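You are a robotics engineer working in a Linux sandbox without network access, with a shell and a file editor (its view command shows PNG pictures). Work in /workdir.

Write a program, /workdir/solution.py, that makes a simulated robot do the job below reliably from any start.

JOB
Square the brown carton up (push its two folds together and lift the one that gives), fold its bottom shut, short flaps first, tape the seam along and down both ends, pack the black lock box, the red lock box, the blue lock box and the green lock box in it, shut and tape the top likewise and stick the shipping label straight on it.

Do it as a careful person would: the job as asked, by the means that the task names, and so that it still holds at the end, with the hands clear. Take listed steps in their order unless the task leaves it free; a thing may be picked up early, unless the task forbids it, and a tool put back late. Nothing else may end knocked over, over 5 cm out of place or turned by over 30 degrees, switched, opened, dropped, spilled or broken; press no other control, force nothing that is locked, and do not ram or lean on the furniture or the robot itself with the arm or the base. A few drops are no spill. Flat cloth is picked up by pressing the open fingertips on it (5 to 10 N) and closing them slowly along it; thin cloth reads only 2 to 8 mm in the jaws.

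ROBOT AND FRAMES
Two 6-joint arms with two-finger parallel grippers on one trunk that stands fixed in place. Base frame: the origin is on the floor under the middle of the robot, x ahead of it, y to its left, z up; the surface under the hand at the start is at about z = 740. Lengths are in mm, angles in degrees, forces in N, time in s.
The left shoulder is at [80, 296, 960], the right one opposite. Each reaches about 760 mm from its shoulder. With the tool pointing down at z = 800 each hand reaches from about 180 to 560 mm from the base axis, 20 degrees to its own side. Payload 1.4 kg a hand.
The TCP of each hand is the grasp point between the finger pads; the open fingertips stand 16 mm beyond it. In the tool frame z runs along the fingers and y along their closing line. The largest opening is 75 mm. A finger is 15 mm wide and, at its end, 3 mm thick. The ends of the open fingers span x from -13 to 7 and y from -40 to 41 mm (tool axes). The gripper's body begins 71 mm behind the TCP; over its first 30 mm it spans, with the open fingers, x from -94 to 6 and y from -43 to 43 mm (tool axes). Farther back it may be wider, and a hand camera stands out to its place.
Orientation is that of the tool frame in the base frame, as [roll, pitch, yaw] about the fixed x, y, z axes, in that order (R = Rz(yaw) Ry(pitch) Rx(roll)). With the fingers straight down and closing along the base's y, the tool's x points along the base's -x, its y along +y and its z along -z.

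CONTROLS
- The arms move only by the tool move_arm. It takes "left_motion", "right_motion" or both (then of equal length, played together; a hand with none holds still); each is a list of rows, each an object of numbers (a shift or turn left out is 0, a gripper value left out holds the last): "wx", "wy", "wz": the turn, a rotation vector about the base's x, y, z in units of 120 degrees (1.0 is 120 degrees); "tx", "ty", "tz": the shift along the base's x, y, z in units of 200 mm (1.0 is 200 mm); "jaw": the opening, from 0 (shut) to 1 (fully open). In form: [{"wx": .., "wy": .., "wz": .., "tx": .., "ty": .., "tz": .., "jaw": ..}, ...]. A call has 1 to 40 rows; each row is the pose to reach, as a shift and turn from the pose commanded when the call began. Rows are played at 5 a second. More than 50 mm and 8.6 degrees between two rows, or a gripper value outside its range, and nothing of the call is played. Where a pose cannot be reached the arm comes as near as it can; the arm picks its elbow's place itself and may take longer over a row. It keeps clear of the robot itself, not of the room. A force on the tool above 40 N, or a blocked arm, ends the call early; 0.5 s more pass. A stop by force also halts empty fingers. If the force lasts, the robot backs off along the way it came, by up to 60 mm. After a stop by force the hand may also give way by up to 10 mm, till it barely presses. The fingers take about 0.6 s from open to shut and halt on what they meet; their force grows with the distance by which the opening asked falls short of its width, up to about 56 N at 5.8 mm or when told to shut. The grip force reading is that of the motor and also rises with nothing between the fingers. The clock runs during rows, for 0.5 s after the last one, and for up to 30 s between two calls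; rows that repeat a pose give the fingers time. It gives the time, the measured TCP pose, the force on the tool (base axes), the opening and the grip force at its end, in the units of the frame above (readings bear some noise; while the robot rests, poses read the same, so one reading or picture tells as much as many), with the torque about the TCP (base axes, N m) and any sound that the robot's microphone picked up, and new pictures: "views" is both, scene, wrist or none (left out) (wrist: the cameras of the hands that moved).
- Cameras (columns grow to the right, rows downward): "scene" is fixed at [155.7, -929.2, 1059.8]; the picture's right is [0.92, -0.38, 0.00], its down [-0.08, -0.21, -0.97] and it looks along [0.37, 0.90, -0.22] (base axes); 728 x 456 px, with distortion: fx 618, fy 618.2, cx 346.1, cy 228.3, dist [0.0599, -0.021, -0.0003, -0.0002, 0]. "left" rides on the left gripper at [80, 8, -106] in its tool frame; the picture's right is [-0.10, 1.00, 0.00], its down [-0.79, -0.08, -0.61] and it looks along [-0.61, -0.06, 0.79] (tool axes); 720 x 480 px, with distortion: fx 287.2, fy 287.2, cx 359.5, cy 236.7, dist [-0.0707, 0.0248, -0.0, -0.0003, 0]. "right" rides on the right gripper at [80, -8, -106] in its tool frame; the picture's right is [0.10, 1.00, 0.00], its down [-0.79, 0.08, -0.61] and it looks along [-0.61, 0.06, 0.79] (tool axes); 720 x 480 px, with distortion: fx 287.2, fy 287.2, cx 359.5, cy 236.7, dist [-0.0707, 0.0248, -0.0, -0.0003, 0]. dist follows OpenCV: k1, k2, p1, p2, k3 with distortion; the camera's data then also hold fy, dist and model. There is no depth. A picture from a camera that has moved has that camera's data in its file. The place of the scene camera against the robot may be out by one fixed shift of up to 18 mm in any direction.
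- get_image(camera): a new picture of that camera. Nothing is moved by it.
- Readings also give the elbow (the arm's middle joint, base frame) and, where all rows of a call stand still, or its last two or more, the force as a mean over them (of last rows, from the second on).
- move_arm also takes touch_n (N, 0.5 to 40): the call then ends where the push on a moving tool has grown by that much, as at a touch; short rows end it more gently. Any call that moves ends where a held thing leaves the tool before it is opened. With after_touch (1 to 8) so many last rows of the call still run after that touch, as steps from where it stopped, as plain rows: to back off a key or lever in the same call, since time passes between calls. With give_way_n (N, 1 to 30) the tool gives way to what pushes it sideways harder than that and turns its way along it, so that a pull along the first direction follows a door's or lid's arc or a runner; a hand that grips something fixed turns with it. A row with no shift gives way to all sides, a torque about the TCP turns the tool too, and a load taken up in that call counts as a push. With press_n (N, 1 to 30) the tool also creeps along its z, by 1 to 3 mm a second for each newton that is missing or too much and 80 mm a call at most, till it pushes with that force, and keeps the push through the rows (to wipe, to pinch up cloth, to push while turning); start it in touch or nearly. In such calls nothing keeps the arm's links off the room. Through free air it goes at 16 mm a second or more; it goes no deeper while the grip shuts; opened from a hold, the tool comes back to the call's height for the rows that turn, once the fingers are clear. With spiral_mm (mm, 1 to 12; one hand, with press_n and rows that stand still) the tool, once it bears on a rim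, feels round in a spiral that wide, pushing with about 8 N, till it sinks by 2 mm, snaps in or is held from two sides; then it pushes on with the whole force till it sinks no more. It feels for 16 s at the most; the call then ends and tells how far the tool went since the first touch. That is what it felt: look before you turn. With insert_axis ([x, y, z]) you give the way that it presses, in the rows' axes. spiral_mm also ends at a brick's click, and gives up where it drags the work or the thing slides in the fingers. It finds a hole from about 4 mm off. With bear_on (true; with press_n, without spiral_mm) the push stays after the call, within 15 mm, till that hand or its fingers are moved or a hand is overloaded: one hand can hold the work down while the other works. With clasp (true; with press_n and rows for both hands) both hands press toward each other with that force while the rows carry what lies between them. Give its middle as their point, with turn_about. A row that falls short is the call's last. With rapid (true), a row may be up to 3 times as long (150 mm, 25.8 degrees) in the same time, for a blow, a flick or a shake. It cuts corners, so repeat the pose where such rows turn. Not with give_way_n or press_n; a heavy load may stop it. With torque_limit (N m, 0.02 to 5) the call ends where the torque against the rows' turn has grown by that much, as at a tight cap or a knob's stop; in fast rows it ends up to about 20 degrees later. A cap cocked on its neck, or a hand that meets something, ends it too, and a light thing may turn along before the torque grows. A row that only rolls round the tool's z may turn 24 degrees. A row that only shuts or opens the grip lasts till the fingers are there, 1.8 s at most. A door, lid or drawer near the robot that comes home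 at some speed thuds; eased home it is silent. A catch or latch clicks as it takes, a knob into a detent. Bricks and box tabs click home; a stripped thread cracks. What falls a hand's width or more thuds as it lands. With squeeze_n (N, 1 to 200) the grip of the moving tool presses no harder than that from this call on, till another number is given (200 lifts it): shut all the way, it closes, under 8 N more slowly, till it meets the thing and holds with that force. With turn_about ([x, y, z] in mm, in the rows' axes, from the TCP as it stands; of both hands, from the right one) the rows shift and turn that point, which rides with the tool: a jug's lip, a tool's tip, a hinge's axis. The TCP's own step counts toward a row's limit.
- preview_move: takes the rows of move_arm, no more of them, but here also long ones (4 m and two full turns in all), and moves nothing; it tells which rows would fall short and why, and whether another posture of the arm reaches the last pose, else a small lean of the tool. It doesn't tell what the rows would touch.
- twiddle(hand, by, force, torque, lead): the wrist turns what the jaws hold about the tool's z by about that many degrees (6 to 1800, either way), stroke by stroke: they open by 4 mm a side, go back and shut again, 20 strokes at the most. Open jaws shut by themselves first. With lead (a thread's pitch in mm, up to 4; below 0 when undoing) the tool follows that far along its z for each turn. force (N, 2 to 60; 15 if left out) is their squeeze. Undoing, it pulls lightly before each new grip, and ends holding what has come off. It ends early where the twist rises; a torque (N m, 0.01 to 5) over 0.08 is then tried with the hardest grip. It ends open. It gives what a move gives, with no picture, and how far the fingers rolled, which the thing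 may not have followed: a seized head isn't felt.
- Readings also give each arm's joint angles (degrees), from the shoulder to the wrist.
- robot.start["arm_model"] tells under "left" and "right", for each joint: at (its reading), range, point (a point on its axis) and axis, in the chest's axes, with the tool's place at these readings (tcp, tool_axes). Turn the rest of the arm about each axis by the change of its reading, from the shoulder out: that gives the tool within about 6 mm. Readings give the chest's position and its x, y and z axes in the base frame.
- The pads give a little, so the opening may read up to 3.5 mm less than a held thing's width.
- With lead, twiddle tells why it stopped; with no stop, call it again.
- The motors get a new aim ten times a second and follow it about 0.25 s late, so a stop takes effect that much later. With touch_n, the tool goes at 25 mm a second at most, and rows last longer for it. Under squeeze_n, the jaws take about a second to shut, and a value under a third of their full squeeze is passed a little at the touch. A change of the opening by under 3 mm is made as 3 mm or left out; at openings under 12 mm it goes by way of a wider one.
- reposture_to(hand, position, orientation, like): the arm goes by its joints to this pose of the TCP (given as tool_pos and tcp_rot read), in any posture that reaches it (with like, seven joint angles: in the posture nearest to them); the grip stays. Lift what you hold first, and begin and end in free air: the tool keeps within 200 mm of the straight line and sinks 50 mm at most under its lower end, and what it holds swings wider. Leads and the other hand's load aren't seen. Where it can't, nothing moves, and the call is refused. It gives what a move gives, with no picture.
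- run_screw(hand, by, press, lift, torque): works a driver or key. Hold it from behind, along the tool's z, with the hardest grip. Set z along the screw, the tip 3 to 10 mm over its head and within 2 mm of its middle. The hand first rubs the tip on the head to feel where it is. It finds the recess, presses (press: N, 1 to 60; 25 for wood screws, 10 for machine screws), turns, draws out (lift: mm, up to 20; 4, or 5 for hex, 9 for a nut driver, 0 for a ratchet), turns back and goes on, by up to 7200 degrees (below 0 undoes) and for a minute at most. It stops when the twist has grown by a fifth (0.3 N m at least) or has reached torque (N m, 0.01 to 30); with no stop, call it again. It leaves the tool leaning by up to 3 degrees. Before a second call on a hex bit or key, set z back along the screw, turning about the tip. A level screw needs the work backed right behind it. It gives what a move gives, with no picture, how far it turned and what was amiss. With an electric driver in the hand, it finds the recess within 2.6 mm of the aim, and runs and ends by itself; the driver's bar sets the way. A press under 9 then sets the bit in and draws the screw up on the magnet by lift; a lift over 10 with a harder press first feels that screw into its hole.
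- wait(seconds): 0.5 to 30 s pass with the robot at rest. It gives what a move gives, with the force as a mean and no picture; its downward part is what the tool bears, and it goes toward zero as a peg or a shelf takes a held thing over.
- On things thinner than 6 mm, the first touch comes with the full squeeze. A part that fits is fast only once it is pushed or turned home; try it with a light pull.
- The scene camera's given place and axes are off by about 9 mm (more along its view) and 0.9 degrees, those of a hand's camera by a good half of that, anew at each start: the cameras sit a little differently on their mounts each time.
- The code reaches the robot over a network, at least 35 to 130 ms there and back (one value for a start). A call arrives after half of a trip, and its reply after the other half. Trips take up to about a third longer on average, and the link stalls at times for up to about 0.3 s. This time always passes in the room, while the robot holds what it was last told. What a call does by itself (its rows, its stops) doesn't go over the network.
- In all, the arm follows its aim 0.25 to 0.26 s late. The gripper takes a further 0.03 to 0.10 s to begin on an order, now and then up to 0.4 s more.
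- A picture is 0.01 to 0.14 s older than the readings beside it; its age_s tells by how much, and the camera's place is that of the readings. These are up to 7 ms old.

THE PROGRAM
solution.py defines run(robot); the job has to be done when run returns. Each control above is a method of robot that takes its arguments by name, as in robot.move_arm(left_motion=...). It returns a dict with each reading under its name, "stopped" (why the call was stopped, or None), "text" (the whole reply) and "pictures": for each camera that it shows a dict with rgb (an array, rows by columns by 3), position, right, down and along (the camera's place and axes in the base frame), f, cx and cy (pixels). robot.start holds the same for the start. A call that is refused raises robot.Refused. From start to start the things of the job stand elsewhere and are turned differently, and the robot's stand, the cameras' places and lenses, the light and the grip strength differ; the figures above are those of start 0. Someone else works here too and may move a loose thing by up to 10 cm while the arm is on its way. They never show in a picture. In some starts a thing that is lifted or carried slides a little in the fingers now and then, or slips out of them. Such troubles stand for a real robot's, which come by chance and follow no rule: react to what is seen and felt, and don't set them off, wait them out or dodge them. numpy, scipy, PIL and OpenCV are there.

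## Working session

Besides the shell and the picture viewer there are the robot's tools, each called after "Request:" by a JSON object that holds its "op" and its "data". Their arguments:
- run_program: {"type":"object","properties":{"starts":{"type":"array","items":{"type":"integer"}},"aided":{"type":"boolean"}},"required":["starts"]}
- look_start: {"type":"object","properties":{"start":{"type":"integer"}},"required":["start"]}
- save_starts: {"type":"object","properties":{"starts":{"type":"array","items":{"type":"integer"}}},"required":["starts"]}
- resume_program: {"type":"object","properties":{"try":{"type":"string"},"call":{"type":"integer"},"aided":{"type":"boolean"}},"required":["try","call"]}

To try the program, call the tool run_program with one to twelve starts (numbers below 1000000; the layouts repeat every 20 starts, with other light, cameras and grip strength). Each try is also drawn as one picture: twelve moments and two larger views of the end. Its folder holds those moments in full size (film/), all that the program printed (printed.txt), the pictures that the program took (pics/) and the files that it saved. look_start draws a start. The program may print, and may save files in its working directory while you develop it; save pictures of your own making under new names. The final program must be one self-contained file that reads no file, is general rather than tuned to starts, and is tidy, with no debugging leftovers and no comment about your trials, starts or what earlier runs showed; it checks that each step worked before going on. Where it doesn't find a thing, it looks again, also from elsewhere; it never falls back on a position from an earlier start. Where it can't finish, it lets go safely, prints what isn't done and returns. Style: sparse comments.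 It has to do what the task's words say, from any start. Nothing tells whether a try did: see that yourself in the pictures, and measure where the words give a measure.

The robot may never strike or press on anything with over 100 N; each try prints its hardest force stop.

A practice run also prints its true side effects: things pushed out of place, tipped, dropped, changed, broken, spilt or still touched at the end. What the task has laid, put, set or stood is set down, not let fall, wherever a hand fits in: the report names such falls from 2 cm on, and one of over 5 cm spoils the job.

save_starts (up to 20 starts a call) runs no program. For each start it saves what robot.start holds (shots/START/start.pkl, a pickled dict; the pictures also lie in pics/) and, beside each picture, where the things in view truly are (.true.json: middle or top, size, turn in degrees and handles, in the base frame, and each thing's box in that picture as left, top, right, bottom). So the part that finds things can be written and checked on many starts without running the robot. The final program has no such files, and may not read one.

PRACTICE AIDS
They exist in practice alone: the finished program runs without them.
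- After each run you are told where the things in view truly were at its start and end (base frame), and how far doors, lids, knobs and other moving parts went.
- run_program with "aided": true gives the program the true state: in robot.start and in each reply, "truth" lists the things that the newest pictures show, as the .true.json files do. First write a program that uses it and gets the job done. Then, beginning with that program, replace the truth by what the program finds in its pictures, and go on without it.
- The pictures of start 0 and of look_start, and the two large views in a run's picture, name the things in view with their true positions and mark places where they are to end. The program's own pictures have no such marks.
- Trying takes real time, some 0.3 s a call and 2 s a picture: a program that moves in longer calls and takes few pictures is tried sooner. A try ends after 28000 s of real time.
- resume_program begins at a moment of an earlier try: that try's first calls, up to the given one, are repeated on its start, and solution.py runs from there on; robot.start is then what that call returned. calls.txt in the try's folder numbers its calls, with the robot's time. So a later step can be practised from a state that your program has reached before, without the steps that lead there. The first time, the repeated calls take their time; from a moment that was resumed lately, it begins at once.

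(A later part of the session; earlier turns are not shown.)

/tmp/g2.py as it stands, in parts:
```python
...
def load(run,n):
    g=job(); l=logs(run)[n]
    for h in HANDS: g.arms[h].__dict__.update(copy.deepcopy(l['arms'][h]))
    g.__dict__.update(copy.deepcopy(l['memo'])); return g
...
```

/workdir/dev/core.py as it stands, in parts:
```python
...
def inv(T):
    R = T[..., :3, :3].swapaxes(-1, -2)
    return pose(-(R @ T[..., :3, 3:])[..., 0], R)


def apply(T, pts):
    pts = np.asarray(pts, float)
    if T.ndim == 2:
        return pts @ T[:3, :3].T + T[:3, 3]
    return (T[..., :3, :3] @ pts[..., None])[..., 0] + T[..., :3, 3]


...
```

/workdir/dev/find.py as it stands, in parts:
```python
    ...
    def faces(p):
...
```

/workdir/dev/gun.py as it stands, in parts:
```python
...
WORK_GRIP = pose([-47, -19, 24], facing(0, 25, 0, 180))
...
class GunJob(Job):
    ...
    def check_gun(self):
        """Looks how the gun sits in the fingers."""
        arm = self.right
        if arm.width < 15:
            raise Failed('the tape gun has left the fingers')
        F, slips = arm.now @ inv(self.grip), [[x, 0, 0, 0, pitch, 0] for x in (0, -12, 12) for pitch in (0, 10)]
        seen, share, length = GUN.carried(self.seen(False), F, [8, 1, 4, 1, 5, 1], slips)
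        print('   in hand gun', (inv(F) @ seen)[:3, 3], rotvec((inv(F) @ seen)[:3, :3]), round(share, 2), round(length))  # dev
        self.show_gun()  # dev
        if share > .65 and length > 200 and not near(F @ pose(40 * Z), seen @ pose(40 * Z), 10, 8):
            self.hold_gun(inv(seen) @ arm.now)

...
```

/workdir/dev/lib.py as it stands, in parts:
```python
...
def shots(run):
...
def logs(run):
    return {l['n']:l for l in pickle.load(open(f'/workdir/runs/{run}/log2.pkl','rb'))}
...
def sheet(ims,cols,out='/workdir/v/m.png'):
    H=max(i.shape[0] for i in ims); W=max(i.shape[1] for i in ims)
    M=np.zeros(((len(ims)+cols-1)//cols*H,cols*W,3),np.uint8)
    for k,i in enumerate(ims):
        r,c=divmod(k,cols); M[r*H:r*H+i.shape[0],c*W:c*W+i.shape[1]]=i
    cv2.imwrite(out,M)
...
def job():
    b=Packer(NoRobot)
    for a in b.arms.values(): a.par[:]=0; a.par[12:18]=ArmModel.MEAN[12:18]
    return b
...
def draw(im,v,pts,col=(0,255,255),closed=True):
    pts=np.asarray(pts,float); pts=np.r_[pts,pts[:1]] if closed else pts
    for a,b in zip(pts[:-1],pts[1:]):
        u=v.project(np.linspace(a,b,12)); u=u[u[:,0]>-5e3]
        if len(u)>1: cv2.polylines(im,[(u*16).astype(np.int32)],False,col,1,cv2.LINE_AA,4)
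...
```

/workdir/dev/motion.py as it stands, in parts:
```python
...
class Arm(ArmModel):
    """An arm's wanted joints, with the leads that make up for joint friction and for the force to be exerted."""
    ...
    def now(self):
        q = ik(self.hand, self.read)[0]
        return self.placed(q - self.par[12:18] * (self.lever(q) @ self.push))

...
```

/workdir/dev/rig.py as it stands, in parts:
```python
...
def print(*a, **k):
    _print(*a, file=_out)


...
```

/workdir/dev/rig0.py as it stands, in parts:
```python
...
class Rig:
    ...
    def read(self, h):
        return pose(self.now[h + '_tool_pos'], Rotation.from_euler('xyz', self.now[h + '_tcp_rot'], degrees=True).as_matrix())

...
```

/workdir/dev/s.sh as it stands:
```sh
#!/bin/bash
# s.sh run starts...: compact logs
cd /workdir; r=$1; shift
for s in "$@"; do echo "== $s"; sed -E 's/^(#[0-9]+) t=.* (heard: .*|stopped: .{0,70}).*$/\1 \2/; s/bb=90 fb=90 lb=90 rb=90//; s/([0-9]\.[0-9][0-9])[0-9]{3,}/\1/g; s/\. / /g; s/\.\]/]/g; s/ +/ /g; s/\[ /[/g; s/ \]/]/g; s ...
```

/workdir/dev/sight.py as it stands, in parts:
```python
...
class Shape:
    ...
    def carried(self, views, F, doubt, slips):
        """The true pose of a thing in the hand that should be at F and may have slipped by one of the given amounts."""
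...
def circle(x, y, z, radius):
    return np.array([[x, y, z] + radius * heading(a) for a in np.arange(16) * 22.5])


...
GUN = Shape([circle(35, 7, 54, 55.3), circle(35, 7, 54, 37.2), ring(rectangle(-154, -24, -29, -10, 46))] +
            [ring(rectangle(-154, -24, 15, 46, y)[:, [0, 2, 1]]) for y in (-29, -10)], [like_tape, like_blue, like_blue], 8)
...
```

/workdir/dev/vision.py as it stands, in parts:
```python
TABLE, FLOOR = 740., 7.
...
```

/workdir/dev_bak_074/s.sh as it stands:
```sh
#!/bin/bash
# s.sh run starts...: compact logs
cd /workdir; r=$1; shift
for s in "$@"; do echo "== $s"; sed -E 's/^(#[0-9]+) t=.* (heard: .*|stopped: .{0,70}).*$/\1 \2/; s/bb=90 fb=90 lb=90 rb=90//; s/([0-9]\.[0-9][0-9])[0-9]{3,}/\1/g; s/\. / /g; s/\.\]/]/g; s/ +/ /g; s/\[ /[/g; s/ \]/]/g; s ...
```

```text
truly, at the start (base frame, mm): brown carton middle [283.0, -119.0, 742.0], turned -82.0 degrees; black lock box middle [450.0, 105.0, 758.0], turned -17.0 degrees; brown carton inside top [244.0, -125.0, 818.0], turned -82.0 degrees; red lock box middle [338.0, 258.0, 758.0], turned 2.0 degrees; blue lock box middle [576.0, -11.0, 758.0], turned -156.0 degrees; green lock box middle [289.0, 87.0, 758.0], turned -9.0 degrees; shipping label middle [461.0, 264.0, 815.0], turned -117.0 degrees; brown carton left top flap middle [358.0, -74.0, 748.0], turned to 0.0 degrees (shut 90.0, open 0.0); brown carton left wall middle [279.0, -85.0, 748.0], turned to 2.0 degrees (shut 90.0, open 0.0); brown carton front top flap middle [366.0, -108.0, 742.0], turned to 0.0 degrees (shut 90.0, open 0.0); brown carton left bottom flap middle [199.0, -95.0, 748.0], turned to 0.0 degrees (shut 90.0, open 0.0); brown carton front bottom flap middle [200.0, -131.0, 742.0], turned to 0.0 degrees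 (shut 90.0, open 0.0); brown carton back top flap middle [386.0, -257.0, 751.0], turned to 0.0 degrees (shut 90.0, open 0.0); brown carton back wall middle [303.0, -268.0, 751.0], turned to 178.0 degrees (shut 90.0, open 0.0); brown carton right top flap middle [387.0, -292.0, 744.0], turned to -0.0 degrees (shut 90.0, open 0.0); brown carton back bottom flap middle [220.0, -279.0, 751.0], turned to 0.0 degrees (shut 90.0, open 0.0)
truly, at the end (base frame, mm): brown carton middle [476.0, -98.0, 787.0], turned -50.0 degrees; shipping label middle [403.0, -174.0, 835.0], turned -139.0 degrees; brown carton back top flap middle [388.0, -173.0, 833.0], turned to 90.2 degrees (shut 90.0, open 0.0); brown carton back wall middle [359.0, -197.0, 787.0], turned to 90.5 degrees (shut 90.0, open 0.0); blue tape gun middle [378.0, -460.0, 769.0], turned 14.0 degrees; brown carton right top flap middle [464.0, -204.0, 829.0], turned to 89.9 degrees (shut 90.0, open 0.0); brown carton left top flap middle [371.0, -91.0, 829.0], turned to 89.9 degrees (shut 90.0, open 0.0); brown carton back bottom flap middle [388.0, -173.0, 742.0], turned to 90.0 degrees (shut 90.0, open 0.0); brown carton front top flap middle [447.0, -122.0, 833.0], turned to 90.2 degrees (shut 90.0, open 0.0); brown carton right wall middle [489.0, -234.0, 787.0], turned to 89.5 degrees (shut 90.0, open 0.0); label feeder middle [484.0, 253.0, 777.0], turned -117.0 degrees; brown carton left wall middle [346.0, -62.0, 787.0], turned to 89.5 degrees (shut 90.0, open 0.0)
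truly, parts that move: brown carton left top flap turns from 90 (shut) to 0 (open) degrees: 0 at the start, 0 to 119.4 on the way, 89.9 at the end; brown carton left wall turns from 90 (shut) to 0 (open) degrees: 2 at the start, 2 to 134.9 on the way, 89.5 at the end; brown carton front top flap turns from 90 (shut) to 0 (open) degrees: 0 at the start, -15.8 to 90.3 on the way, 90.2 at the end; brown carton left bottom flap turns from 90 (shut) to 0 (open) degrees: 0 at the start, 0 to 119.5 on the way, 89.7 at the end; brown carton front bottom flap turns from 90 (shut) to 0 (open) degrees: 0 at the start, -0.1 to 90.3 on the way, 90 at the end; brown carton back top flap turns from 90 (shut) to 0 (open) degrees: 0 at the start, -1.7 to 90.3 on the way, 90.2 at the end; brown carton back wall turns from 90 (shut) to 0 (open) degrees: 178 at the start, 45.1 to 178 on the way, 90.5 at the end; brown carton right top flap turns from 90 (shut) to 0 (open) degrees: -0 at the start, -0 to 118.9 on the way, 89.9 at the end

start 237: the program ran to its end; ended at 1114 s after 488 calls; force stops 0; side effects: none; picture: runs/081_start237/film.png
truly, at the start (base frame, mm): brown carton middle [409.0, -91.0, 742.0], turned -93.0 degrees; black lock box middle [443.0, 103.0, 758.0], turned 25.0 degrees; brown carton inside top [370.0, -89.0, 818.0], turned -93.0 degrees; red lock box middle [301.0, 187.0, 758.0], turned 164.0 degrees; blue lock box middle [656.0, -24.0, 758.0], turned -93.0 degrees; green lock box middle [470.0, 205.0, 758.0], turned -12.0 degrees; shipping label middle [640.0, 121.0, 815.0], turned -82.0 degrees; blue tape gun middle [480.0, -467.0, 769.0], turned 10.0 degrees; brown carton right bottom flap middle [319.0, -272.0,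 744.0], turned to -0.0 degrees (shut 90.0, open 0.0); brown carton right wall middle [399.0, -276.0, 744.0], turned to 2.0 degrees (shut 90.0, open 0.0); brown carton right top flap middle [479.0, -280.0, 744.0], turned to -0.0 degrees (shut 90.0, open 0.0); brown carton back bottom flap middle [317.0, -236.0, 751.0], turned to 0.0 degrees (shut 90.0, open 0.0); brown carton back wall middle [401.0, -241.0, 751.0], turned to 178.0 degrees (shut 90.0, open 0.0); brown carton left bottom flap middle [331.0, -52.0, 748.0], turned to 0.0 degrees (shut 90.0, open 0.0); brown carton back top flap middle [485.0, -246.0, 751.0], turned to 0.0 degrees (shut 90.0, open 0.0); brown carton left wall middle [411.0, -56.0, 748.0], turned to 2.0 degrees (shut 90.0, open 0.0)
truly, at the end (base frame, mm): brown carton middle [475.0, -97.0, 787.0], turned -51.0 degrees; shipping label middle [398.0, -173.0, 835.0], turned -140.0 degrees; brown carton back top flap middle [386.0, -170.0, 833.0], turned to 90.2 degrees (shut 90.0, open 0.0); brown carton back wall middle [357.0, -194.0, 787.0], turned to 90.4 degrees (shut 90.0, open 0.0); brown carton right top flap middle [462.0, -203.0, 829.0], turned to 89.9 degrees (shut 90.0, open 0.0); brown carton left top flap middle [370.0, -88.0, 829.0], turned to 89.9 degrees (shut 90.0, open 0.0); brown carton back bottom flap middle [386.0, -170.0, 742.0], turned to 90.0 degrees (shut 90.0, open 0.0); brown carton front top flap middle [446.0, -121.0, 833.0], turned to 90.2 degrees (shut 90.0, open 0.0); brown carton right wall middle [486.0, -233.0, 787.0], turned to 89.6 degrees (shut 90.0, open 0.0); brown carton left wall middle [345.0, -59.0, 787.0], turned to 89.6 degrees (shut 90.0, open 0.0); blue tape gun middle [478.0, -464.0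, 769.0], turned 10.0 degrees
truly, parts that move: brown carton right bottom flap turns from 90 (shut) to 0 (open) degrees: -0 at the start, -0 to 122.1 on the way, 89.8 at the end; brown carton right wall turns from 90 (shut) to 0 (open) degrees: 2 at the start, 2 to 133.1 on the way, 89.6 at the end; brown carton right top flap turns from 90 (shut) to 0 (open) degrees: -0 at the start, -0 to 120.5 on the way, 89.9 at the end; brown carton back bottom flap turns from 90 (shut) to 0 (open) degrees: 0 at the start, -14.3 to 90.3 on the way, 90 at the end; brown carton back wall turns from 90 (shut) to 0 (open) degrees: 178 at the start, 46.9 to 178 on the way, 90.4 at the end; brown carton left bottom flap turns from 90 (shut) to 0 (open) degrees: 0 at the start, 0 to 118.6 on the way, 89.7 at the end; brown carton back top flap turns from 90 (shut) to 0 (open) degrees: 0 at the start, -2.3 to 90.3 on the way, 90.2 at the end; brown carton left wall turns from 90 (shut) to 0 (open) degrees: 2 at the start, 2 to 133.1 on the way, 89.6 at the end

start 239: the program ran to its end; ended at 1247 s after 550 calls; force stops 0; side effects: none; picture: runs/081_start239/film.png
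truly, at the start (base frame, mm): brown carton middle [327.0, -166.0, 742.0], turned -119.0 degrees; black lock box middle [467.0, -10.0, 758.0], turned -30.0 degrees; brown carton inside top [292.0, -146.0, 818.0], turned -119.0 degrees; red lock box middle [578.0, 158.0, 758.0], turned -157.0 degrees; blue lock box middle [649.0, 34.0, 758.0], turned -91.0 degrees; green lock box middle [581.0, -233.0, 758.0], turned 19.0 degrees; shipping label middle [676.0, -105.0, 815.0], turned -145.0 degrees; brown carton back top flap middle [327.0, -337.0, 751.0], turned to 0.0 degrees (shut 90.0, open 0.0); brown carton back wall middle [254.0, -297.0, 751.0], turned to 178.0 degrees (shut 90.0, open 0.0); brown carton front top flap middle [400.0, -207.0, 742.0], turned to 0.0 degrees (shut 90.0, open 0.0); brown carton left top flap middle [414.0, -174.0, 748.0], turned to 0.0 degrees (shut 90.0, open 0.0); brown carton left wall middle [344.0, -135.0, 748.0], turned to 2.0 degrees (shut 90.0, open 0.0); brown carton back bottom flap middle [181.0, -256.0, 751.0], turned to 0.0 degrees (shut 90.0, open 0.0); brown carton front bottom flap middle [254.0, -125.0, 742.0], turned to 0.0 degrees (shut 90.0, open 0.0); brown carton left bottom flap middle [274.0, -96.0, 748.0], turned to 0.0 degrees (shut 90.0, open 0.0); carton leaflet middle [537.0, -563.0, 873.0], turned -145.0 degrees
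truly, at the end (base frame, mm): brown carton middle [336.0, -220.0, 787.0], turned 130.0 degrees; shipping label middle [375.0, -198.0, 835.0], turned -139.0 degrees; brown carton front top flap middle [365.0, -196.0, 833.0], turned to 90.2 degrees (shut 90.0, open 0.0); brown carton left top flap middle [441.0, -227.0, 829.0], turned to 89.9 degrees (shut 90.0, open 0.0); brown carton right top flap middle [347.0, -114.0, 829.0], turned to 89.9 degrees (shut 90.0, open 0.0); brown carton back top flap middle [423.0, -145.0, 833.0], turned to 90.1 degrees (shut 90.0, open 0.0); brown carton left wall middle [466.0, -256.0, 787.0], turned to 89.3 degrees (shut 90.0, open 0.0); brown carton right wall middle [322.0, -85.0, 787.0], turned to 89.3 degrees (shut 90.0, open 0.0); brown carton back bottom flap middle [423.0, -145.0, 742.0], turned to 90.0 degrees (shut 90.0, open 0.0); brown carton back wall middle [452.0, -120.0, 787.0], turned to 90.7 degrees (shut 90.0, open 0.0); blue tape gun middle [569.0, -319.0, 767.0], turned -118.0 degrees; carton leaflet middle [556.0, -589.0, 873.0], turned -145.0 degrees
truly, parts that move: brown carton back top flap turns from 90 (shut) to 0 (open) degrees: 0 at the start, -14 to 90.3 on the way, 90.1 at the end; brown carton back wall turns from 90 (shut) to 0 (open) degrees: 178 at the start, 45 to 178 on the way, 90.7 at the end; brown carton front top flap turns from 90 (shut) to 0 (open) degrees: 0 at the start, -2 to 90.3 on the way, 90.2 at the end; brown carton left top flap turns from 90 (shut) to 0 (open) degrees: 0 at the start, 0 to 121.4 on the way, 89.9 at the end; brown carton left wall turns from 90 (shut) to 0 (open) degrees: 2 at the start, 2 to 91.9 on the way, 89.3 at the end; brown carton back bottom flap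 turns from 90 (shut) to 0 (open) degrees: 0 at the start, -13.8 to 90.3 on the way, 90 at the end; brown carton front bottom flap turns from 90 (shut) to 0 (open) degrees: 0 at the start, -5 to 90.3 on the way, 90 at the end; brown carton left bottom flap turns from 90 (shut) to 0 (open) degrees: 0 at the start, 0 to 125.5 on the way, 89.7 at the end
```

```bash
cd /workdir; G="Trouble|TROUBLE|RECOV|MOVED.*(gun)|sealed|stopped|DONE|Not done|Error|unseen \['|TIGHT|nudge" W=150 T=22 dev/s.sh 081 227 228 229 230 231 232 233 234 235 236 237 239 | grep -v "^TROUBLE"
```

```text
== 227
Trouble with folding and taping the bottom: the tape gun has slid in the fingers
 MOVED 116 gun [-2 2 -15] 5 4
Trouble with folding and taping the bottom: the tape gun has slid in the fingers
 MOVED 175 gun [-3 3 -9] 6 5
RECOVERY failed 175
Trouble with folding and taping the bottom: an arm fell short of its aim
 MOVED 276 gun [-3 -3 -11] 0 4
 MOVED 277 gun [2 -5 -9] 1 0
RECOVERY failed 278
Trouble with folding and taping the bottom: the tape gun has slid in the fingers
 MOVED 304 gun [-1 7 -20] 4 3
RECOVERY failed 304
Trouble with folding and taping the bottom: the tape gun has slid in the fingers
RECOVERY failed 332
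Not done: folding and taping the bottom, turning it over, packing the boxes, folding and taping the top, putting the tape gun back, labelling, clearin
== 228
sealed True True
 TIGHT right 231 26 -9.0
sealed True True
DONE 489 1095.7
== 229
sealed True True
sealed True True
DONE 488 1053.8
== 230
Trouble with folding and taping the bottom: the tape gun has slid in the fingers
 MOVED 136 gun [8 13 -10] 4 1
Trouble with folding and taping the bottom: the tape gun has slid in the fingers
sealed True True
sealed True True
DONE 595 1351.6
== 231
#32 stopped: stopped in row 6 (right hand): the held thing left the tool; the comma
Trouble with making room: stopped in row 6 (right hand): the held thing left the tool; the commanded pose is now the measured one
Trouble with squaring the carton up: the flat carton cannot be found
Trouble with squaring the carton up: an arm fell short of its aim
Trouble with squaring the carton up: the green box cannot be found
Trouble with squaring the carton up: the green box cannot be found
Trouble with squaring the carton up: the green box cannot be found
Not done: squaring the carton up, standing it on end, folding and taping the bottom, turning it over, packing the boxes, folding and taping the top, p
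== 232
sealed True True
sealed True True
DONE 470 1048.9
== 233
#148 stopped: stopped in row 25 (right hand): the held thing left the tool; the comm
Trouble with folding and taping the bottom: stopped in row 25 (right hand): the held thing left the tool; the commanded pose is now the measured one
RECOVERY failed 159
Trouble with folding and taping the bottom: the tape gun cannot be found
Trouble with folding and taping the bottom: the tape gun cannot be found
Trouble with folding and taping the bottom: the tape gun cannot be found
Trouble with folding and taping the bottom: the tape gun cannot be found
Not done: folding and taping the bottom, turning it over, packing the boxes, folding and taping the top, putting the tape gun back, labelling, clearin
== 234
 MOVED 174 gun [9 5 -17] 3 2
sealed True True
Trouble with folding and taping the top: the tape gun has slid in the fingers
 MOVED 354 gun [-1 2 -9] 5 5
Trouble with folding and taping the top: the tape gun has slid in the fingers
Trouble with folding and taping the top: the tape gun has slid in the fingers
 MOVED 446 gun [3 4 -9] 5 5
Trouble with folding and taping the top: the tape gun has slid in the fingers
#535 stopped: stopped in row 10 (right hand): the held thing left the tool; the comm
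Trouble with folding and taping the top: stopped in row 10 (right hand): the held thing left the tool; the commanded pose is now the measured one
 MOVED 544 gun [-64 -155 -26] 50 176
RECOVERY failed 546
Not done: folding and taping the top, putting the tape gun back, labelling, clearing the hands
== 235
sealed True True
sealed True True
DONE 481 1092.8
== 236
sealed True True
sealed True True
DONE 472 1101.1
== 237
sealed True True
#239 stopped: stopped in row 10 (right hand): the held thing left the tool; the comm
Trouble with packing the boxes: stopped in row 10 (right hand): the held thing left the tool; the commanded pose is now the measured one
sealed True True
DONE 488 1113.4
== 239
#176 stopped: stopped in row 4 (right hand): the held thing left the tool; the comma
Trouble with folding and taping the bottom: stopped in row 4 (right hand): the held thing left the tool; the commanded pose is now the measured one
sealed True True
 MOVED 427 gun [10 -1 -7] 4 2
sealed True True
Trouble with putting the tape gun back: an arm fell short of its aim
 MOVED 450 gun [6 10 0] 1 0
Trouble with putting the tape gun back: an arm fell short of its aim
 MOVED 458 gun [-1 7 18] 0 5
 MOVED 459 gun [-1 -1 78] 0 9
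 MOVED 460 gun [241 295 191] 35 21
 MOVED 461 gun [-49 -103 -51] 0 17
 MOVED 468 gun [115 132 15] 28 20
 MOVED 469 gun [-10 -147 -10] -104 9
 MOVED 472 gun [162 14 -246] -43 176
DONE 550 1247.2
```

```bash
cd /workdir; for s in 227 230 234 233 239 228 229; do echo == $s; T=3000 W=140 dev/s.sh 081 $s | grep -E "in hand gun|^ gun [0-9]|slid in|left the tool; the commanded" | sed -E "s/\('err', array\(//; s/\]\),/]/; s/ F .*//" | awk '/in hand/{printf "%s |", $0; next} {print}' | sed 's/ in hand gun//' | head -14; done; python3 - <<'E'
import pickle,numpy as np
for s in (227,228,229,230,231,232,233,234,235,236,237,239):
    L=pickle.load(open(f'runs/081_start{s}/log2.pkl','rb'))
    f=[l['reply']['right_finger_force'] for l in L if l['memo'].get('carrying')=='gun' and l['reply']['right_gripper_width']>15]
    b=[l['reply'][h+'_finger_force'] for l in L for h in ('left','right') if l['memo'].get('carrying') in ('red','blue','green','black') and 50<l['reply'][h+'_gripper_width']<58]
    print(s, np.median(f) if f else None, np.median(b) if b else None, end='; ')
E
```

```text
== 227
 [-9.5 0.2 -2.4] [-0.1 5.1 -0.3] 0.91 167 | gun 48 21.8 [2.7, 0.3, 2.1] 0.3, 0)
 [-9.5 0.2 0.1] [-0.1 3.7 -0.3] 0.87 160 | gun 49 21.8 [1.1, 4.1, 1.9] 1.0, 1)
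 [-0.9 -0.3 -0.4] [0.2 5.2 -0.2] 0.94 323 | gun 105 21.8 [-2.7, 0.3, 2.9] 1.2, 1)
 [-4.9 0.1 -0.2] [-0.1 10.9 -0.4] 0.96 331 | gun 106 21.8 [1.2, -1.4, 3.5] 32.6, 90)
Trouble with folding and taping the bottom: the tape gun has slid in the fingers
 [-6.7 0.1 0.4] [0.1 6 -0.3] 0.91 306 | gun 113 21.8 [-3.2, -1.5, 0.1] -0.5, 11)
 [2.1 -0.2 -0.2] [0.1 0.8 0.2] 0.92 345 | gun 164 21.8 [-2.5, 0.4, 2.1] 0.4, 1)
 [-5.5 -0 -0.1] [0 9.9 -0.2] 0.92 317 | gun 165 21.8 [0.2, -1.1, 1.6] -29.7, 90)
Trouble with folding and taping the bottom: the tape gun has slid in the fingers
 [-6.7 0.3 1] [-0.2 6.1 -0.1] 0.9 317 | gun 172 21.8 [-3.7, -2 , 0.2] -0.1, 10)
 [7.7 -0.4 2.7] [0.4 0.9 -0.2] 0.9 295 | gun 229 21.8 [-4.7, -4.7, -2] 0.5, 3)
 [8.6 -0.4 2.1] [0.4 0.8 -0.4] 0.85 279 | gun 230 21.8 [4.7, 0.7, 7.9] 14.9, 89)
 [5.1 -0.3 2.8] [0.3 4.4 -0.2] 0.9 279 | gun 274 21.8 [-6.3, -7.1, -1] 0.5, 2)
 [1.6 0.3 5.9] [-0.3 11.6 -0.2] 0.9 259 | gun 293 21.8 [-6.7, -8.2, -5.1] 0.9, 3)
== 230
 [-18.4 0 -1.5] [0 4.8 0.4] 0.77 178 | gun 68 21.8 [0.4, 0.5, 1.8] -0.8, 1)
 [-12.4 0.1 -0.4] [-0.1 4.9 0.4] 0.85 171 | gun 69 21.8 [-1.1, 1.1, 1.3] -0.7, 1)
 [-5.2 0.9 2] [-0.6 8.8 0.1] 0.97 350 | gun 125 21.8 [-3.1, -0.2, -0.7] 0.1, 1)
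 [0.5 -0.1 0.4] [0.1 0.5 -0.2] 0.97 358 | gun 126 21.8 [0.5, -2.5, 3] -65.9, 81)
Trouble with folding and taping the bottom: the tape gun has slid in the fingers
 [-0.9 0.1 0.4] [-0 0.7 0.1] 0.98 351 | gun 133 21.8 [-4.7, -3.1, 0.9] -0.5, 10)
 [-5.4 0.9 0.5] [-0.8 6.8 0.7] 0.94 338 | gun 177 21.8 [-1.3, 0.9, 0.8] -0.9, 1)
 [-6.1 1 1.1] [-0.8 9.3 0.6] 0.94 346 | gun 178 21.8 [-0.8, -0.5, 0] 1.2, 90)
Trouble with folding and taping the bottom: the tape gun has slid in the fingers
 [-5.6 0.2 0.2] [-0.1 4.2 0.1] 0.97 351 | gun 185 21.8 [-3.5, -1.7, 1.7] -0.6, 10)
 [-0.8 0.6 -0.4] [-0.6 2.6 0.4] 0.89 370 | gun 231 21.8 [-1.5, 0.6, 1.3] 0.4, 1)
 [-0.3 0.9 -0.9] [-0.6 3 0.3] 0.89 372 | gun 232 21.8 [-1.6, -0.3, -0.3] 13.7, 90)
 [0.9 0.8 -0.6] [-0.9 0.5 0.3] 0.89 358 | gun 270 21.8 [-2.3, -1.8, 1.9] -0.3, 1)
 [0.3 0 1.6] [-0.1 2.8 0.3] 0.81 168 | gun 400 21.8 [-1.3, 3 , 4.2] -0.3, 0)
== 234
 [-19 0.3 0.6] [-0.2 2.9 -0.2] 0.88 183 | gun 78 21.8 [1.3, 1.9, 1.9] 0.6, 1)
 [-10.9 0.2 1.7] [-0.2 2.6 -0.2] 0.88 176 | gun 79 21.8 [-1 , 1.7, 0.9] -0.2, 0)
 [4.1 0.4 -1.3] [-0.4 0.3 0.1] 0.9 346 | gun 132 21.8 [-2.4, 0.9, 2.5] 0.1, 1)
 [4.1 0.4 -1.5] [-0.5 0.5 -0.1] 0.9 355 | gun 133 21.8 [-0.3, -1.2, 2.5] 36.4, 90)
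 [-1.3 0.2 -4] [-0.1 12.8 -0.1] 0.92 324 | gun 171 21.8 [-9.7, -3.9, 5.7] -0.5, 2)
 [3.5 0.4 -1.5] [-0.4 0.3 0.1] 0.9 347 | gun 343 21.8 [-2.1, 1 , 2.3] 0.2, 1)
 [-4.7 0.4 0.3] [-0.4 9.5 0.2] 0.95 328 | gun 344 21.8 [-1.1, -1.4, 2] 46.8, 90)
Trouble with folding and taping the top: the tape gun has slid in the fingers
 [-2.1 -0.2 -0.5] [0.2 2.1 0.2] 0.98 344 | gun 351 21.8 [-5 , -0.3, 0.6] -0.2, 10)
 [-5.1 0.1 -1.4] [-0 8.9 -0.1] 0.94 347 | gun 389 21.8 [-2.2, 1.2, 3.5] 0.1, 1)
 [-1.7 0.1 -0.3] [0.1 2.6 -0.1] 0.98 352 | gun 390 21.8 [0.5, -1.9, 2.6] -84.1, 82)
Trouble with folding and taping the top: the tape gun has slid in the fingers
 [-1.6 0.2 0.3] [-0 1.9 0.1] 0.98 352 | gun 397 21.8 [-4.3, -1.3, 0.3] 0.2, 9)
 [2 0 -0.4] [0.1 4.3 -0] 0.95 363 | gun 435 21.8 [-4.4, -0.3, 1.5] 0.6, 1)
== 233
 [-0.9 -0 2.4] [0.1 1.8 -0] 0.81 233 | gun 58 21.8 [0.6, 1.7, 1.1] -0.3, 1)
 [-1.6 0.1 1.9] [0.1 2.6 -0.1] 0.81 233 | gun 59 21.8 [0 , 4 , 1.4] 0.7, 1)
 [-0.3 0.4 0.2] [-0.1 4.5 0.2] 0.94 382 | gun 109 21.8 [-2.4, -0.9, 0.7] -0.2, 1)
 [4.1 0.1 -0.6] [-0.2 1.2 0.3] 0.96 430 | gun 110 21.8 [1.2, -1.1, 2.5] 3.5, 90)
Trouble with folding and taping the bottom: stopped in row 25 (right hand): the held thing left the tool; the commanded pose is now the meas
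== 239
 [0.7 -0.1 1.4] [0.2 1.9 0] 0.79 246 | gun 79 21.8 [2.4, 4.3, -1] 0.1, 1)
 [0.4 -0.1 1.3] [0.3 2.3 0.1] 0.75 234 | gun 80 21.8 [1.4, 5.1, -1.3] 0.0, 1)
 [4.6 1.3 -0.5] [-0.9 -1.3 0.6] 0.98 408 | gun 136 21.8 [0.1, 4.7, -0.3] -0.7, 1)
 [1.9 1.1 0.1] [-0.9 2.7 0.6] 0.9 374 | gun 137 21.8 [-0.2, 0 , 1.1] 67.3, 91)
Trouble with folding and taping the bottom: stopped in row 4 (right hand): the held thing left the tool; the commanded pose is now the measu
 [2.5 1 0] [-0.8 1.5 0.7] 0.99 410 | gun 195 21.8 [-0.8, 4.9, -0.1] -0.8, 1)
 [2.6 1.1 -0] [-1 2.4 0.6] 0.9 373 | gun 196 21.8 [-0.3, -0.9, 1.1] 53.6, 90)
 [1.3 0.7 0.4] [-0.5 2.9 0.5] 0.99 410 | gun 235 21.8 [-0.7, 5 , -0.6] -0.7, 1)
 [4.1 1.1 -1.2] [-0.7 -1.1 0.5] 0.97 404 | gun 384 21.8 [0.2, 4.8, 0.8] -0.6, 1)
 [1.8 1 -0.8] [-0.9 2.5 0.6] 0.92 381 | gun 385 21.8 [-1.3, -0.8, 1.1] -158.3, 90)
 [-4.8 0.8 -5] [-0.6 9.5 0.5] 0.95 378 | gun 424 21.8 [-1.3, 4.8, 6.1] -0.5, 2)
 [-1.2 -0.1 2] [0.3 3.5 0.2] 0.68 212 | gun 434 21.8 [2.4, 4.4, 4.8] -0.7, 4)
 [-1.2 -0.1 2] [0.3 3.3 0.2] 0.71 216 | gun 435 21.8 [3.3, 1.8, 3.7] -0.6, 4)
 [12.6 -0 1.7] [0.1 3.3 0.2] 0.73 210 | gun 451 21.8 [-7.4, 10.2, -6] -0.5, 0)
== 228
 [-6.8 -0 -4.6] [0.1 5.3 -0.1] 0.71 221 | gun 79 21.8 [0.4, 2.2, 1.9] -0.2, 1)
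 [-0.6 -0.1 1.1] [0.4 2 -0.1] 0.73 188 | gun 80 21.8 [-0.9, 4.1, 1.2] 0.9, 1)
 [-1.7 0.2 0] [-0.2 4.2 0.4] 1.0 424 | gun 130 21.8 [-1.7, 2.5, 0.3] -0.2, 1)
 [-0.2 0.5 0.4] [-0.4 3.3 0.1] 0.99 434 | gun 131 21.8 [0.2, -3.4, -0.3] 19.3, 90)
 [-0.5 0.2 -0.4] [-0.3 2.7 -0.1] 0.99 418 | gun 169 21.8 [-3.4, 0.1, -0.6] 0.2, 1)
 [0.9 0.2 0.7] [-0.1 3.3 0.2] 0.98 423 | gun 345 21.8 [-4 , 1.1, -1] 0.1, 1)
 [2.5 0.4 1.5] [-0.4 2.8 0.3] 0.98 422 | gun 346 21.8 [0.5, -0.9, 2.2] -1.2, 90)
 [1.1 0.2 0.7] [-0.1 3.4 0.2] 0.99 426 | gun 384 21.8 [-5.4, -1.1, -1] 0.1, 1)
 [-2.8 0.1 1.3] [0.2 2 -0.3] 0.74 191 | gun 394 21.8 [0.1, 3.8, 1.6] 0.6, 1)
 [-7.8 -0 -4.9] [0.1 5.4 -0] 0.74 224 | gun 395 21.8 [2.4, 2 , 0.9] -0.4, 1)
== 229
 [1.4 0.1 1.2] [0.3 1.6 -0.5] 0.78 186 | gun 70 21.8 [0.5, 0.5, 0.8] 0.5, 1)
 [1.1 0 1.1] [0.3 2 -0.4] 0.8 192 | gun 71 21.8 [-1.2, -1.6, 0.8] 0.8, 1)
 [-0.2 -0.1 -1.1] [-0 1.6 -0.2] 0.99 389 | gun 127 21.8 [-1.1, 1 , 0] 0.4, 1)
 [-2.4 -0.1 0.6] [0 5.1 -0] 0.99 380 | gun 128 21.8 [1.4, -3.6, -2.7] 15.3, 90)
 [-0.1 -0.1 -0.9] [-0.1 1.8 -0.2] 0.98 391 | gun 166 21.8 [-2.2, -1.1, -1.4] 1.0, 1)
 [0.7 -0.2 -3.4] [0 0.7 -0.3] 0.98 398 | gun 344 21.8 [-0.9, 1.5, 1.9] 0.4, 0)
 [-2 -0 -1.7] [-0 4.3 -0.2] 0.98 392 | gun 345 21.8 [-0.6, -4.6, -2.9] 20.7, 90)
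 [0.4 -0.1 -8.4] [-0.2 5 -0.5] 0.93 424 | gun 383 21.8 [-3.1, -3.1, 7] 0.0, 4)
 [-2.7 0 1] [0.2 1.5 -0.3] 0.8 191 | gun 393 21.8 [1 , 3 , 1.2] 0.5, 0)
 [-2.6 0.1 1.2] [0.2 1 -0.5] 0.81 195 | gun 394 21.8 [4.8, 1.5, 1] 0.5, 1)
227 55.0 None; 228 51.1 18.4; 229 56.0 16.5; 230 49.8 17.9; 231 None 16.1; 232 56.9 16.45; 233 54.0 16.3; 234 60.0 16.9; 235 54.0 16.1; 236 58.0 16.35; 237 52.0 16.5; 239 54.0 16.3; 
```

```bash
cd /workdir; sed -n '/^class Shape/,$p' dev/sight.py; cat dev/lib.py | sed -n 1,83p | grep -n "^def " 
```

```text
class Shape:
    """A thing as convex faces that follow from some values (first x, y, yaw), each face with the colour to be expected on it."""

    def __init__(self, faces, likes, step, doubt=(30, 30, 20)):
        self.faces = faces if callable(faces) else lambda p: apply(place(p), np.array(faces))
        self.likes, self.step, self.doubt = likes, step, np.array(doubt, float)

    def likeness(self, face, inner, outer):
        like = lambda t: np.choose(np.minimum(face, len(self.likes) - 1), [f(t) for f in self.likes])
        return like(inner) * (inner[..., 2] > outer[..., 2] if self.likes[0] is like_paper else 1 - .7 * like(outer))

    def rims(self, view, faces, spacing):
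        """Points on the outlines in view: each one's face, its weights of the corners, and the way out across the line of sight."""
        count, corners = faces.shape[:2]
        edges = np.roll(faces, -1, 1) - faces
        parts = np.maximum(norm(edges, axis=-1) / spacing + .5, 1).astype(int).ravel()
        first = np.repeat(np.arange(len(parts)), parts)
        share = np.concatenate([(np.arange(n) + .5) / n for n in parts])[:, None]
        face, eye = first // corners, np.eye(count * corners)
        W = eye[first] * (1 - share) + eye[face * corners + (first + 1) % corners] * share
        P = W @ faces.reshape(-1, 3)
        ray = unit(view.sight(P)[0])
        out = unit(np.cross(edges.reshape(-1, 3)[first], ray) + 1e-9)
        lean = (out * (P - faces.mean(1)[face])).sum(1)
        out *= np.sign(lean)[:, None]
        P = P + 3 * out
        normals = unit(np.cross(edges[:, 0], edges[:, corners // 4]))
        back = (P @ normals.T - (faces[:, 0] * normals).sum(1)) / (ray @ normals.T + 1e-9)
        Q = P[:, None] - back[..., None] * ray[:, None]
        within = ((Q[:, :, None] - faces) * np.cross(normals[:, None], edges)).sum(-1).min(-1) > 0
        kind = np.minimum(np.arange(count), len(self.likes) - 1)
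        keep = ~(within & (back > np.where(kind[face, None] == kind, -20, 8))).any(1) & (np.abs(lean) > 2)
        return face[keep], W[keep], out[keep]

    def search(self, views, guess, span, turns, count=1):
        """The best places and yaws on a grid round a guess."""
        shifts = np.transpose(combinations(*[np.arange(-(s // self.step), s // self.step + 1) * self.step for s in np.broadcast_to(span, 2)], [0.]))
        scores = np.zeros((len(turns), len(shifts)))
        for row, angle in zip(scores, turns):
            faces = self.faces(guess + angle * (np.arange(len(guess)) == 2))
            for view in views:
                face, W, out = self.rims(view, faces, 4 * self.step)
                P = W @ faces.reshape(-1, 3)
                for k in range(0, len(shifts) if len(P) else 0, 4000):
                    (inner, a), (outer, b) = [view.tones(P + s * self.step * out + shifts[k:k + 4000, None]) for s in (-.8, .8)]
                    row[k:k + 4000] += (self.likeness(face, inner, outer) * np.tanh(2 * contrast(inner, outer)) * (a & b)).mean(1)
        found = []
        for n in range(count):
            i, j = np.unravel_index(scores.argmax(), scores.shape)
            found.append(guess + np.r_[shifts[j, :2], turns[i], np.zeros(len(guess) - 3)])
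            scores[:, norm(shifts - shifts[j], axis=1) < 35] = -1
        return found

    def fit(self, views, guess):
        """Draws the outlines onto the edges in the pictures. Gives the values, the share of the outline in view that was met, and the length met."""
        p, spacing = np.array(guess, float), min(self.step, 8)
        across = np.linspace(-1, 1, 33)[:, None]
        for reach in np.geomspace(1.3 * self.step, 2, 5):
            faces, rows = self.faces(p), []
            for view in views:
                face, W, out = self.rims(view, faces, spacing)
                if not len(face):
                    continue
                P = W @ faces.reshape(-1, 3)
                pixel = view.sight(P)[1]
                t, half = (reach + pixel) * across, np.maximum(pixel, reach / 14)
                (deep, _), (inner, a), (outer, b), (beyond, _) = [view.tones(P + (t + s * half)[..., None] * out) for s in (-2.2, -1, 1, 2.2)]
                edge = contrast(inner, outer) * self.likeness(face, deep, beyond)
                peak = np.argmax(np.sqrt(edge) * (1 - .5 * across ** 2), 0), np.arange(len(P))
                crest = np.maximum(edge - .7 * edge[peak], 0) * (np.abs(t - t[peak]) < 2 * half)
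                target = (P * out).sum(1) + (crest * t).sum(0) / (crest.sum(0) + 1e-9)
                strength = ramp(edge[peak], .04, .3) * (peak[0] % 32 > 0)
                rows.append([x[(a & b)[10:23].all(0)] for x in (W, out, target, strength, .4 + .6 * pixel)])
            if sum(len(r[0]) for r in rows) < 6:
                return p, 0., 0.
            W, out, target, strength, noise = map(np.concatenate, zip(*rows))
            miss = lambda p: (W @ self.faces(p).reshape(-1, 3) * out).sum(1) - target
            J = np.array([miss(p + d) - miss(p - d) for d in .5 * np.eye(len(p))]).T
            for width in reach / np.array([1, 2, 3, 5]):
                r = miss(p)
                w = strength / (noise + width / 3) ** 2 / (1 + (r / (noise + width)) ** 2) ** 2 / 2
                p = p - np.linalg.solve(J.T * w @ J + np.diag(self.doubt ** -2), J.T @ (w * r) + (p - guess) / self.doubt ** 2)
        met = ramp(strength, 0, .4) * ramp(np.abs(miss(p)) / noise, 4, 2)
        return p, met.mean(), met.sum() * spacing

    def spot(self, views, guess, least, span=120, turns=np.arange(-48, 49, 6), right=lambda p: True):
        """The values that fit best, near a guess or else within a span of it; None where too little of the outline is met."""
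        guess = np.array(guess, float)
        fits = [self.fit(views, guess)]
        if fits[0][1] < (1 + least[0]) / 2 or fits[0][2] < least[1] or not right(fits[0][0]):
            fits += [self.fit(views, p) for p in self.search(views, guess, span, turns, 4)]
        fits = [f for f in fits if right(f[0])]
        self.fits = fits  # dev
        fits = [f for f in fits if f[1] > least[0] and f[2] > least[1]]
        return max(fits, key=lambda f: f[1] * f[2])[0] if fits else None

    def stays(self, views, known):
        """Whether pictures from close by agree with the known values."""
        p, share, length = Shape(self.faces, self.likes, self.step, np.r_[4, 4, 2, self.doubt[3:] / 6]).fit(views, known)
        self.fits = [(p, share, length)]  # dev
        print('   stays', (p - known)[:3], round(share, 2), round(length))  # dev
        return share > .6 and length > 250 and norm((p - known)[:3] * [1, 1, 2]) < 9

    def carried(self, views, F, doubt, slips):
        """The true pose of a thing in the hand that should be at F and may have slipped by one of the given amounts."""
        local = self.faces(np.zeros(3)) - TABLE * Z
        moved = lambda p: F @ pose(p[:3], turn(p[3:]))
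        free = Shape(lambda p: apply(moved(p), local), self.likes, self.step, doubt)
        p, share, length = max((free.fit(views, np.array(slip, float)) for slip in slips), key=lambda f: f[1] * f[2])
        return moved(p), share, length


def place(p, z=TABLE):
    return pose([p[0], p[1], z], turn(Z, p[2]))


def placing(T):
    return np.array([T[0, 3], T[1, 3], bearing(T[:3, 0])])


def rectangle(x0, x1, y0, y1, z=0.):
    return np.array([[x0, y0, z], [x1, y0, z], [x1, y1, z], [x0, y1, z]], float)


def ring(corners, parts=4):
    return np.linspace(corners, np.roll(corners, -1, 0), parts, endpoint=False, axis=1).reshape(-1, 3)


def circle(x, y, z, radius):
    return np.array([[x, y, z] + radius * heading(a) for a in np.arange(16) * 22.5])


BOX_TOP = Shape([rectangle(-43, 43, -23.3, 23.3, 36)], [like_paper], 5)
PACKED_TOP = Shape([rectangle(-43, 43, -23.3, 23.3, 36 + FLOOR)], [like_paper], 5)
LABEL_TOP = Shape([rectangle(-38, 38, -57, 57, 75)], [like_paper], 6)
STUCK_LABEL = Shape([rectangle(-38, 38, -57, 57, 95)], [like_paper], 6)
HELD_LABEL = Shape([[[-38, *a], [38, *a], [38, *b], [-38, *b]] for a, b in (((-15, 0), (18, -1)), ((18, -1), (50, -6)), ((50, -6), (97, -17)))], [like_paper], 6)
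FLAT_CARTON = Shape([rectangle(-119, 119, -40, 109, 9), rectangle(-122, 122, -261, -40, 11)], [like_card], 12)
GUN = Shape([circle(35, 7, 54, 55.3), circle(35, 7, 54, 37.2), ring(rectangle(-154, -24, -29, -10, 46))] +
            [ring(rectangle(-154, -24, 15, 46, y)[:, [0, 2, 1]]) for y in (-29, -10)], [like_tape, like_blue, like_blue], 8)
LEAFLET = Shape([[[-210, -98, 2], [210, -98, 2], [210, 52, 262], [-210, 52, 262]]], [like_paper], 18)
BOX_TONES = {'black': (0, 0), 'red': (.75, -.05), 'blue': (-.33, .45), 'green': (-.45, -.27)}


def box_colour(views, B):
    border = apply(B, ring(rectangle(-45.5, 45.5, -26, 26, 36), 10))[None]
    tones = np.concatenate([t[m] for t, m in (v.tones(border) for v in views)] + [np.zeros((1, 3))])
    return min(BOX_TONES, key=lambda c: np.median(norm(tones[:, :2] - BOX_TONES[c], axis=1)))


def table_outline(plan):
    mask = cv2.morphologyEx(((like_table(plan.tone / 1000) > .5) & (plan.free > 0)).astype(np.uint8), cv2.MORPH_OPEN, np.ones((9, 9)))
    count, parts, stats, _ = cv2.connectedComponentsWithStats(mask)
    large = np.isin(parts, 1 + np.flatnonzero(stats[1:, cv2.CC_STAT_AREA] > 4000))
    return cv2.convexHull(plan.grid[large][:, :2].astype(np.float32))
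4:def arms_of(par):
8:def load_views(f, arms=None):
15:def truth0(s):
20:def mosaic(views,z,step=1.,lo=(50,-700),hi=(950,560)):
26:def shots(run):
36:def logs(run):
38:def plane(v,T,xr,yr,step=.25,tick=10,label=''):
51:def sheet(ims,cols,out='/workdir/v/m.png'):
59:def model():
64:def job():
68:def true_carton(l,end='bottom'):
72:def draw(im,v,pts,col=(0,255,255),closed=True):
77:def draw_carton(im,v,K,flaps=(0,0,0,0),col=(0,255,255)):
82:def draw_box(im,v,B,col=(255,0,255)):
```

```bash
cd /workdir; sed -n 1,60p dev/lib.py
```

```text
import pickle, json, glob, sys, os
exec(open('/workdir/dev/core.py').read()); exec(open('/workdir/dev/vision.py').read()); exec(open('/workdir/dev/sight.py').read())
np.set_printoptions(precision=1, suppress=True, linewidth=200)
def arms_of(par):
    A={h:ArmModel(h) for h in HANDS}
    for h in HANDS: A[h].par=par[h]
    return A
def load_views(f, arms=None):
    out=[]
    for d in pickle.load(open(f,'rb')):
        v=View.__new__(View); v.__dict__.update(d)
        if arms and v.hand: v.T=arms[v.hand].camera(v.read,v.told)
        out.append(v)
    return out
def truth0(s):
    T={}
    for c in ['scene','left','right']:
        for t in json.load(open(f'/workdir/shots/{s%20}/pics/000_{c}.true.json'))['things']: T[t['name']]=t
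    return T
def mosaic(views,z,step=1.,lo=(50,-700),hi=(950,560)):
    G=level_grid(z,step,lo,hi); S=[v.sample(G) for v in views]
    I=np.array([np.where(m[...,None],a,np.nan) for a,m in S],np.float32)
    import warnings; warnings.simplefilter('ignore')
    return np.nan_to_num(np.nanmedian(I,0)).astype(np.uint8), G
exec(open('/workdir/dev/space.py').read()); exec(open('/workdir/dev/motion.py').read())
def shots(run):
    out={}
    for (n,h),d in pickle.load(open(f'/workdir/runs/{run}/shots.pkl','rb')).items():
        f=f'/workdir/runs/{run}/c{n:03d}_{h}.png'
        if not os.path.exists(f): continue
        v=View.__new__(View); v.__dict__.update(d)
        v.rgb=np.ascontiguousarray(cv2.imread(f)[...,::-1]); v.free=np.full(v.rgb.shape[:2],255,np.uint8)
        v.hide(v.read,finger_hulls(d['width']),7); v.free[355:]=0
        out[n,h[0]]=v
    return out
def logs(run):
    return {l['n']:l for l in pickle.load(open(f'/workdir/runs/{run}/log2.pkl','rb'))}
def plane(v,T,xr,yr,step=.25,tick=10,label=''):
    x,y=np.meshgrid(np.arange(xr[0],xr[1],step),np.arange(yr[1],yr[0],-step))
    im=v.sample(apply(T,np.dstack([x,y,0*x])))[0][...,::-1].copy()
    o=im.copy()
    for a in range(int(np.ceil(xr[0]/tick))*tick,xr[1],tick):
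        u=int((a-xr[0])/step); cv2.line(o,(u,0),(u,o.shape[0]),(255,255,0),1)
    for a in range(int(np.ceil(yr[0]/tick))*tick,yr[1],tick):
        u=int((yr[1]-a)/step); cv2.line(o,(0,u),(o.shape[1],u),(255,255,0),1)
    im=cv2.addWeighted(im,.8,o,.2,0)
    for a in range(int(np.ceil(xr[0]/tick/2))*tick*2,xr[1],tick*2): cv2.putText(im,str(a),(int((a-xr[0])/step)+1,10),0,.35,(0,255,255),1)
    for a in range(int(np.ceil(yr[0]/tick/2))*tick*2,yr[1],tick*2): cv2.putText(im,str(a),(0,int((yr[1]-a)/step)-1),0,.35,(0,255,255),1)
    cv2.putText(im,label,(30,im.shape[0]-6),0,.5,(0,255,255),1)
    return im
def sheet(ims,cols,out='/workdir/v/m.png'):
    H=max(i.shape[0] for i in ims); W=max(i.shape[1] for i in ims)
    M=np.zeros(((len(ims)+cols-1)//cols*H,cols*W,3),np.uint8)
    for k,i in enumerate(ims):
        r,c=divmod(k,cols); M[r*H:r*H+i.shape[0],c*W:c*W+i.shape[1]]=i
    cv2.imwrite(out,M)
class NoRobot:
    start={'left_tool_pos':[317,236,955],'left_tcp_rot':[180,0,180],'right_tool_pos':[317,-99,961],'right_tcp_rot':[180,0,180]}
def model():
    b=Body(NoRobot)
```

```bash
cd /workdir; sed -n 60,83p dev/lib.py | head -16; cat > /tmp/t.py <<'E'
exec(open('/workdir/dev/lib.py').read())
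G=job()
ims=[]
for run,n in (('081_start230',125),('081_start227',106),('081_start234',171),('081_start228',131)):
    v=shots(run)[n,'r']; l=logs(run)[n]
    arm=Arm('right',v.read); arm.__dict__.update(l['arms']['right'])
    F=arm.now@inv(WORK_GRIP)
    slips=[[x, 0, 0, 0, pitch, 0] for x in (0, -12, 12) for pitch in (0, 10)]
    seen,share,length=GUN.carried([v],F,[8,1,4,1,5,1],slips)
    im=v.rgb[...,::-1].copy()
    local=GUN.faces(np.zeros(3))-TABLE*Z
    for f in local:
        draw(im,v,apply(F,f),(0,255,0)); draw(im,v,apply(seen,f),(255,0,255))
    for T,c in ((F,(0,255,0)),(seen,(255,0,255))):
        draw(im,v,apply(T,circle(148,-53.5,57,13)),c)
    ims.append(im[:400,60:660])
sheet(ims,2)
E
python3 /tmp/t.py
```

```text
    b=Body(NoRobot)
    for a in b.arms.values(): a.par[:]=0; a.par[12:18]=ArmModel.MEAN[12:18]
    return b
for _f in ('find','boxes','job','gun','fold','pack','label','main'): exec(open(f'/workdir/dev/{_f}.py').read())
def job():
    b=Packer(NoRobot)
    for a in b.arms.values(): a.par[:]=0; a.par[12:18]=ArmModel.MEAN[12:18]
    return b
def true_carton(l,end='bottom'):
    s=open('/workdir/dev/rig.py').read(); ns=dict(globals())
    exec('class D:\n'+s[s.index('    def truth(self)'):s.index('    def state(self')],ns)
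    d=ns['D'](); d.reply=l['reply']; return d.carton_true(end)
def draw(im,v,pts,col=(0,255,255),closed=True):
    pts=np.asarray(pts,float); pts=np.r_[pts,pts[:1]] if closed else pts
    for a,b in zip(pts[:-1],pts[1:]):
        u=v.project(np.linspace(a,b,12)); u=u[u[:,0]>-5e3]
```

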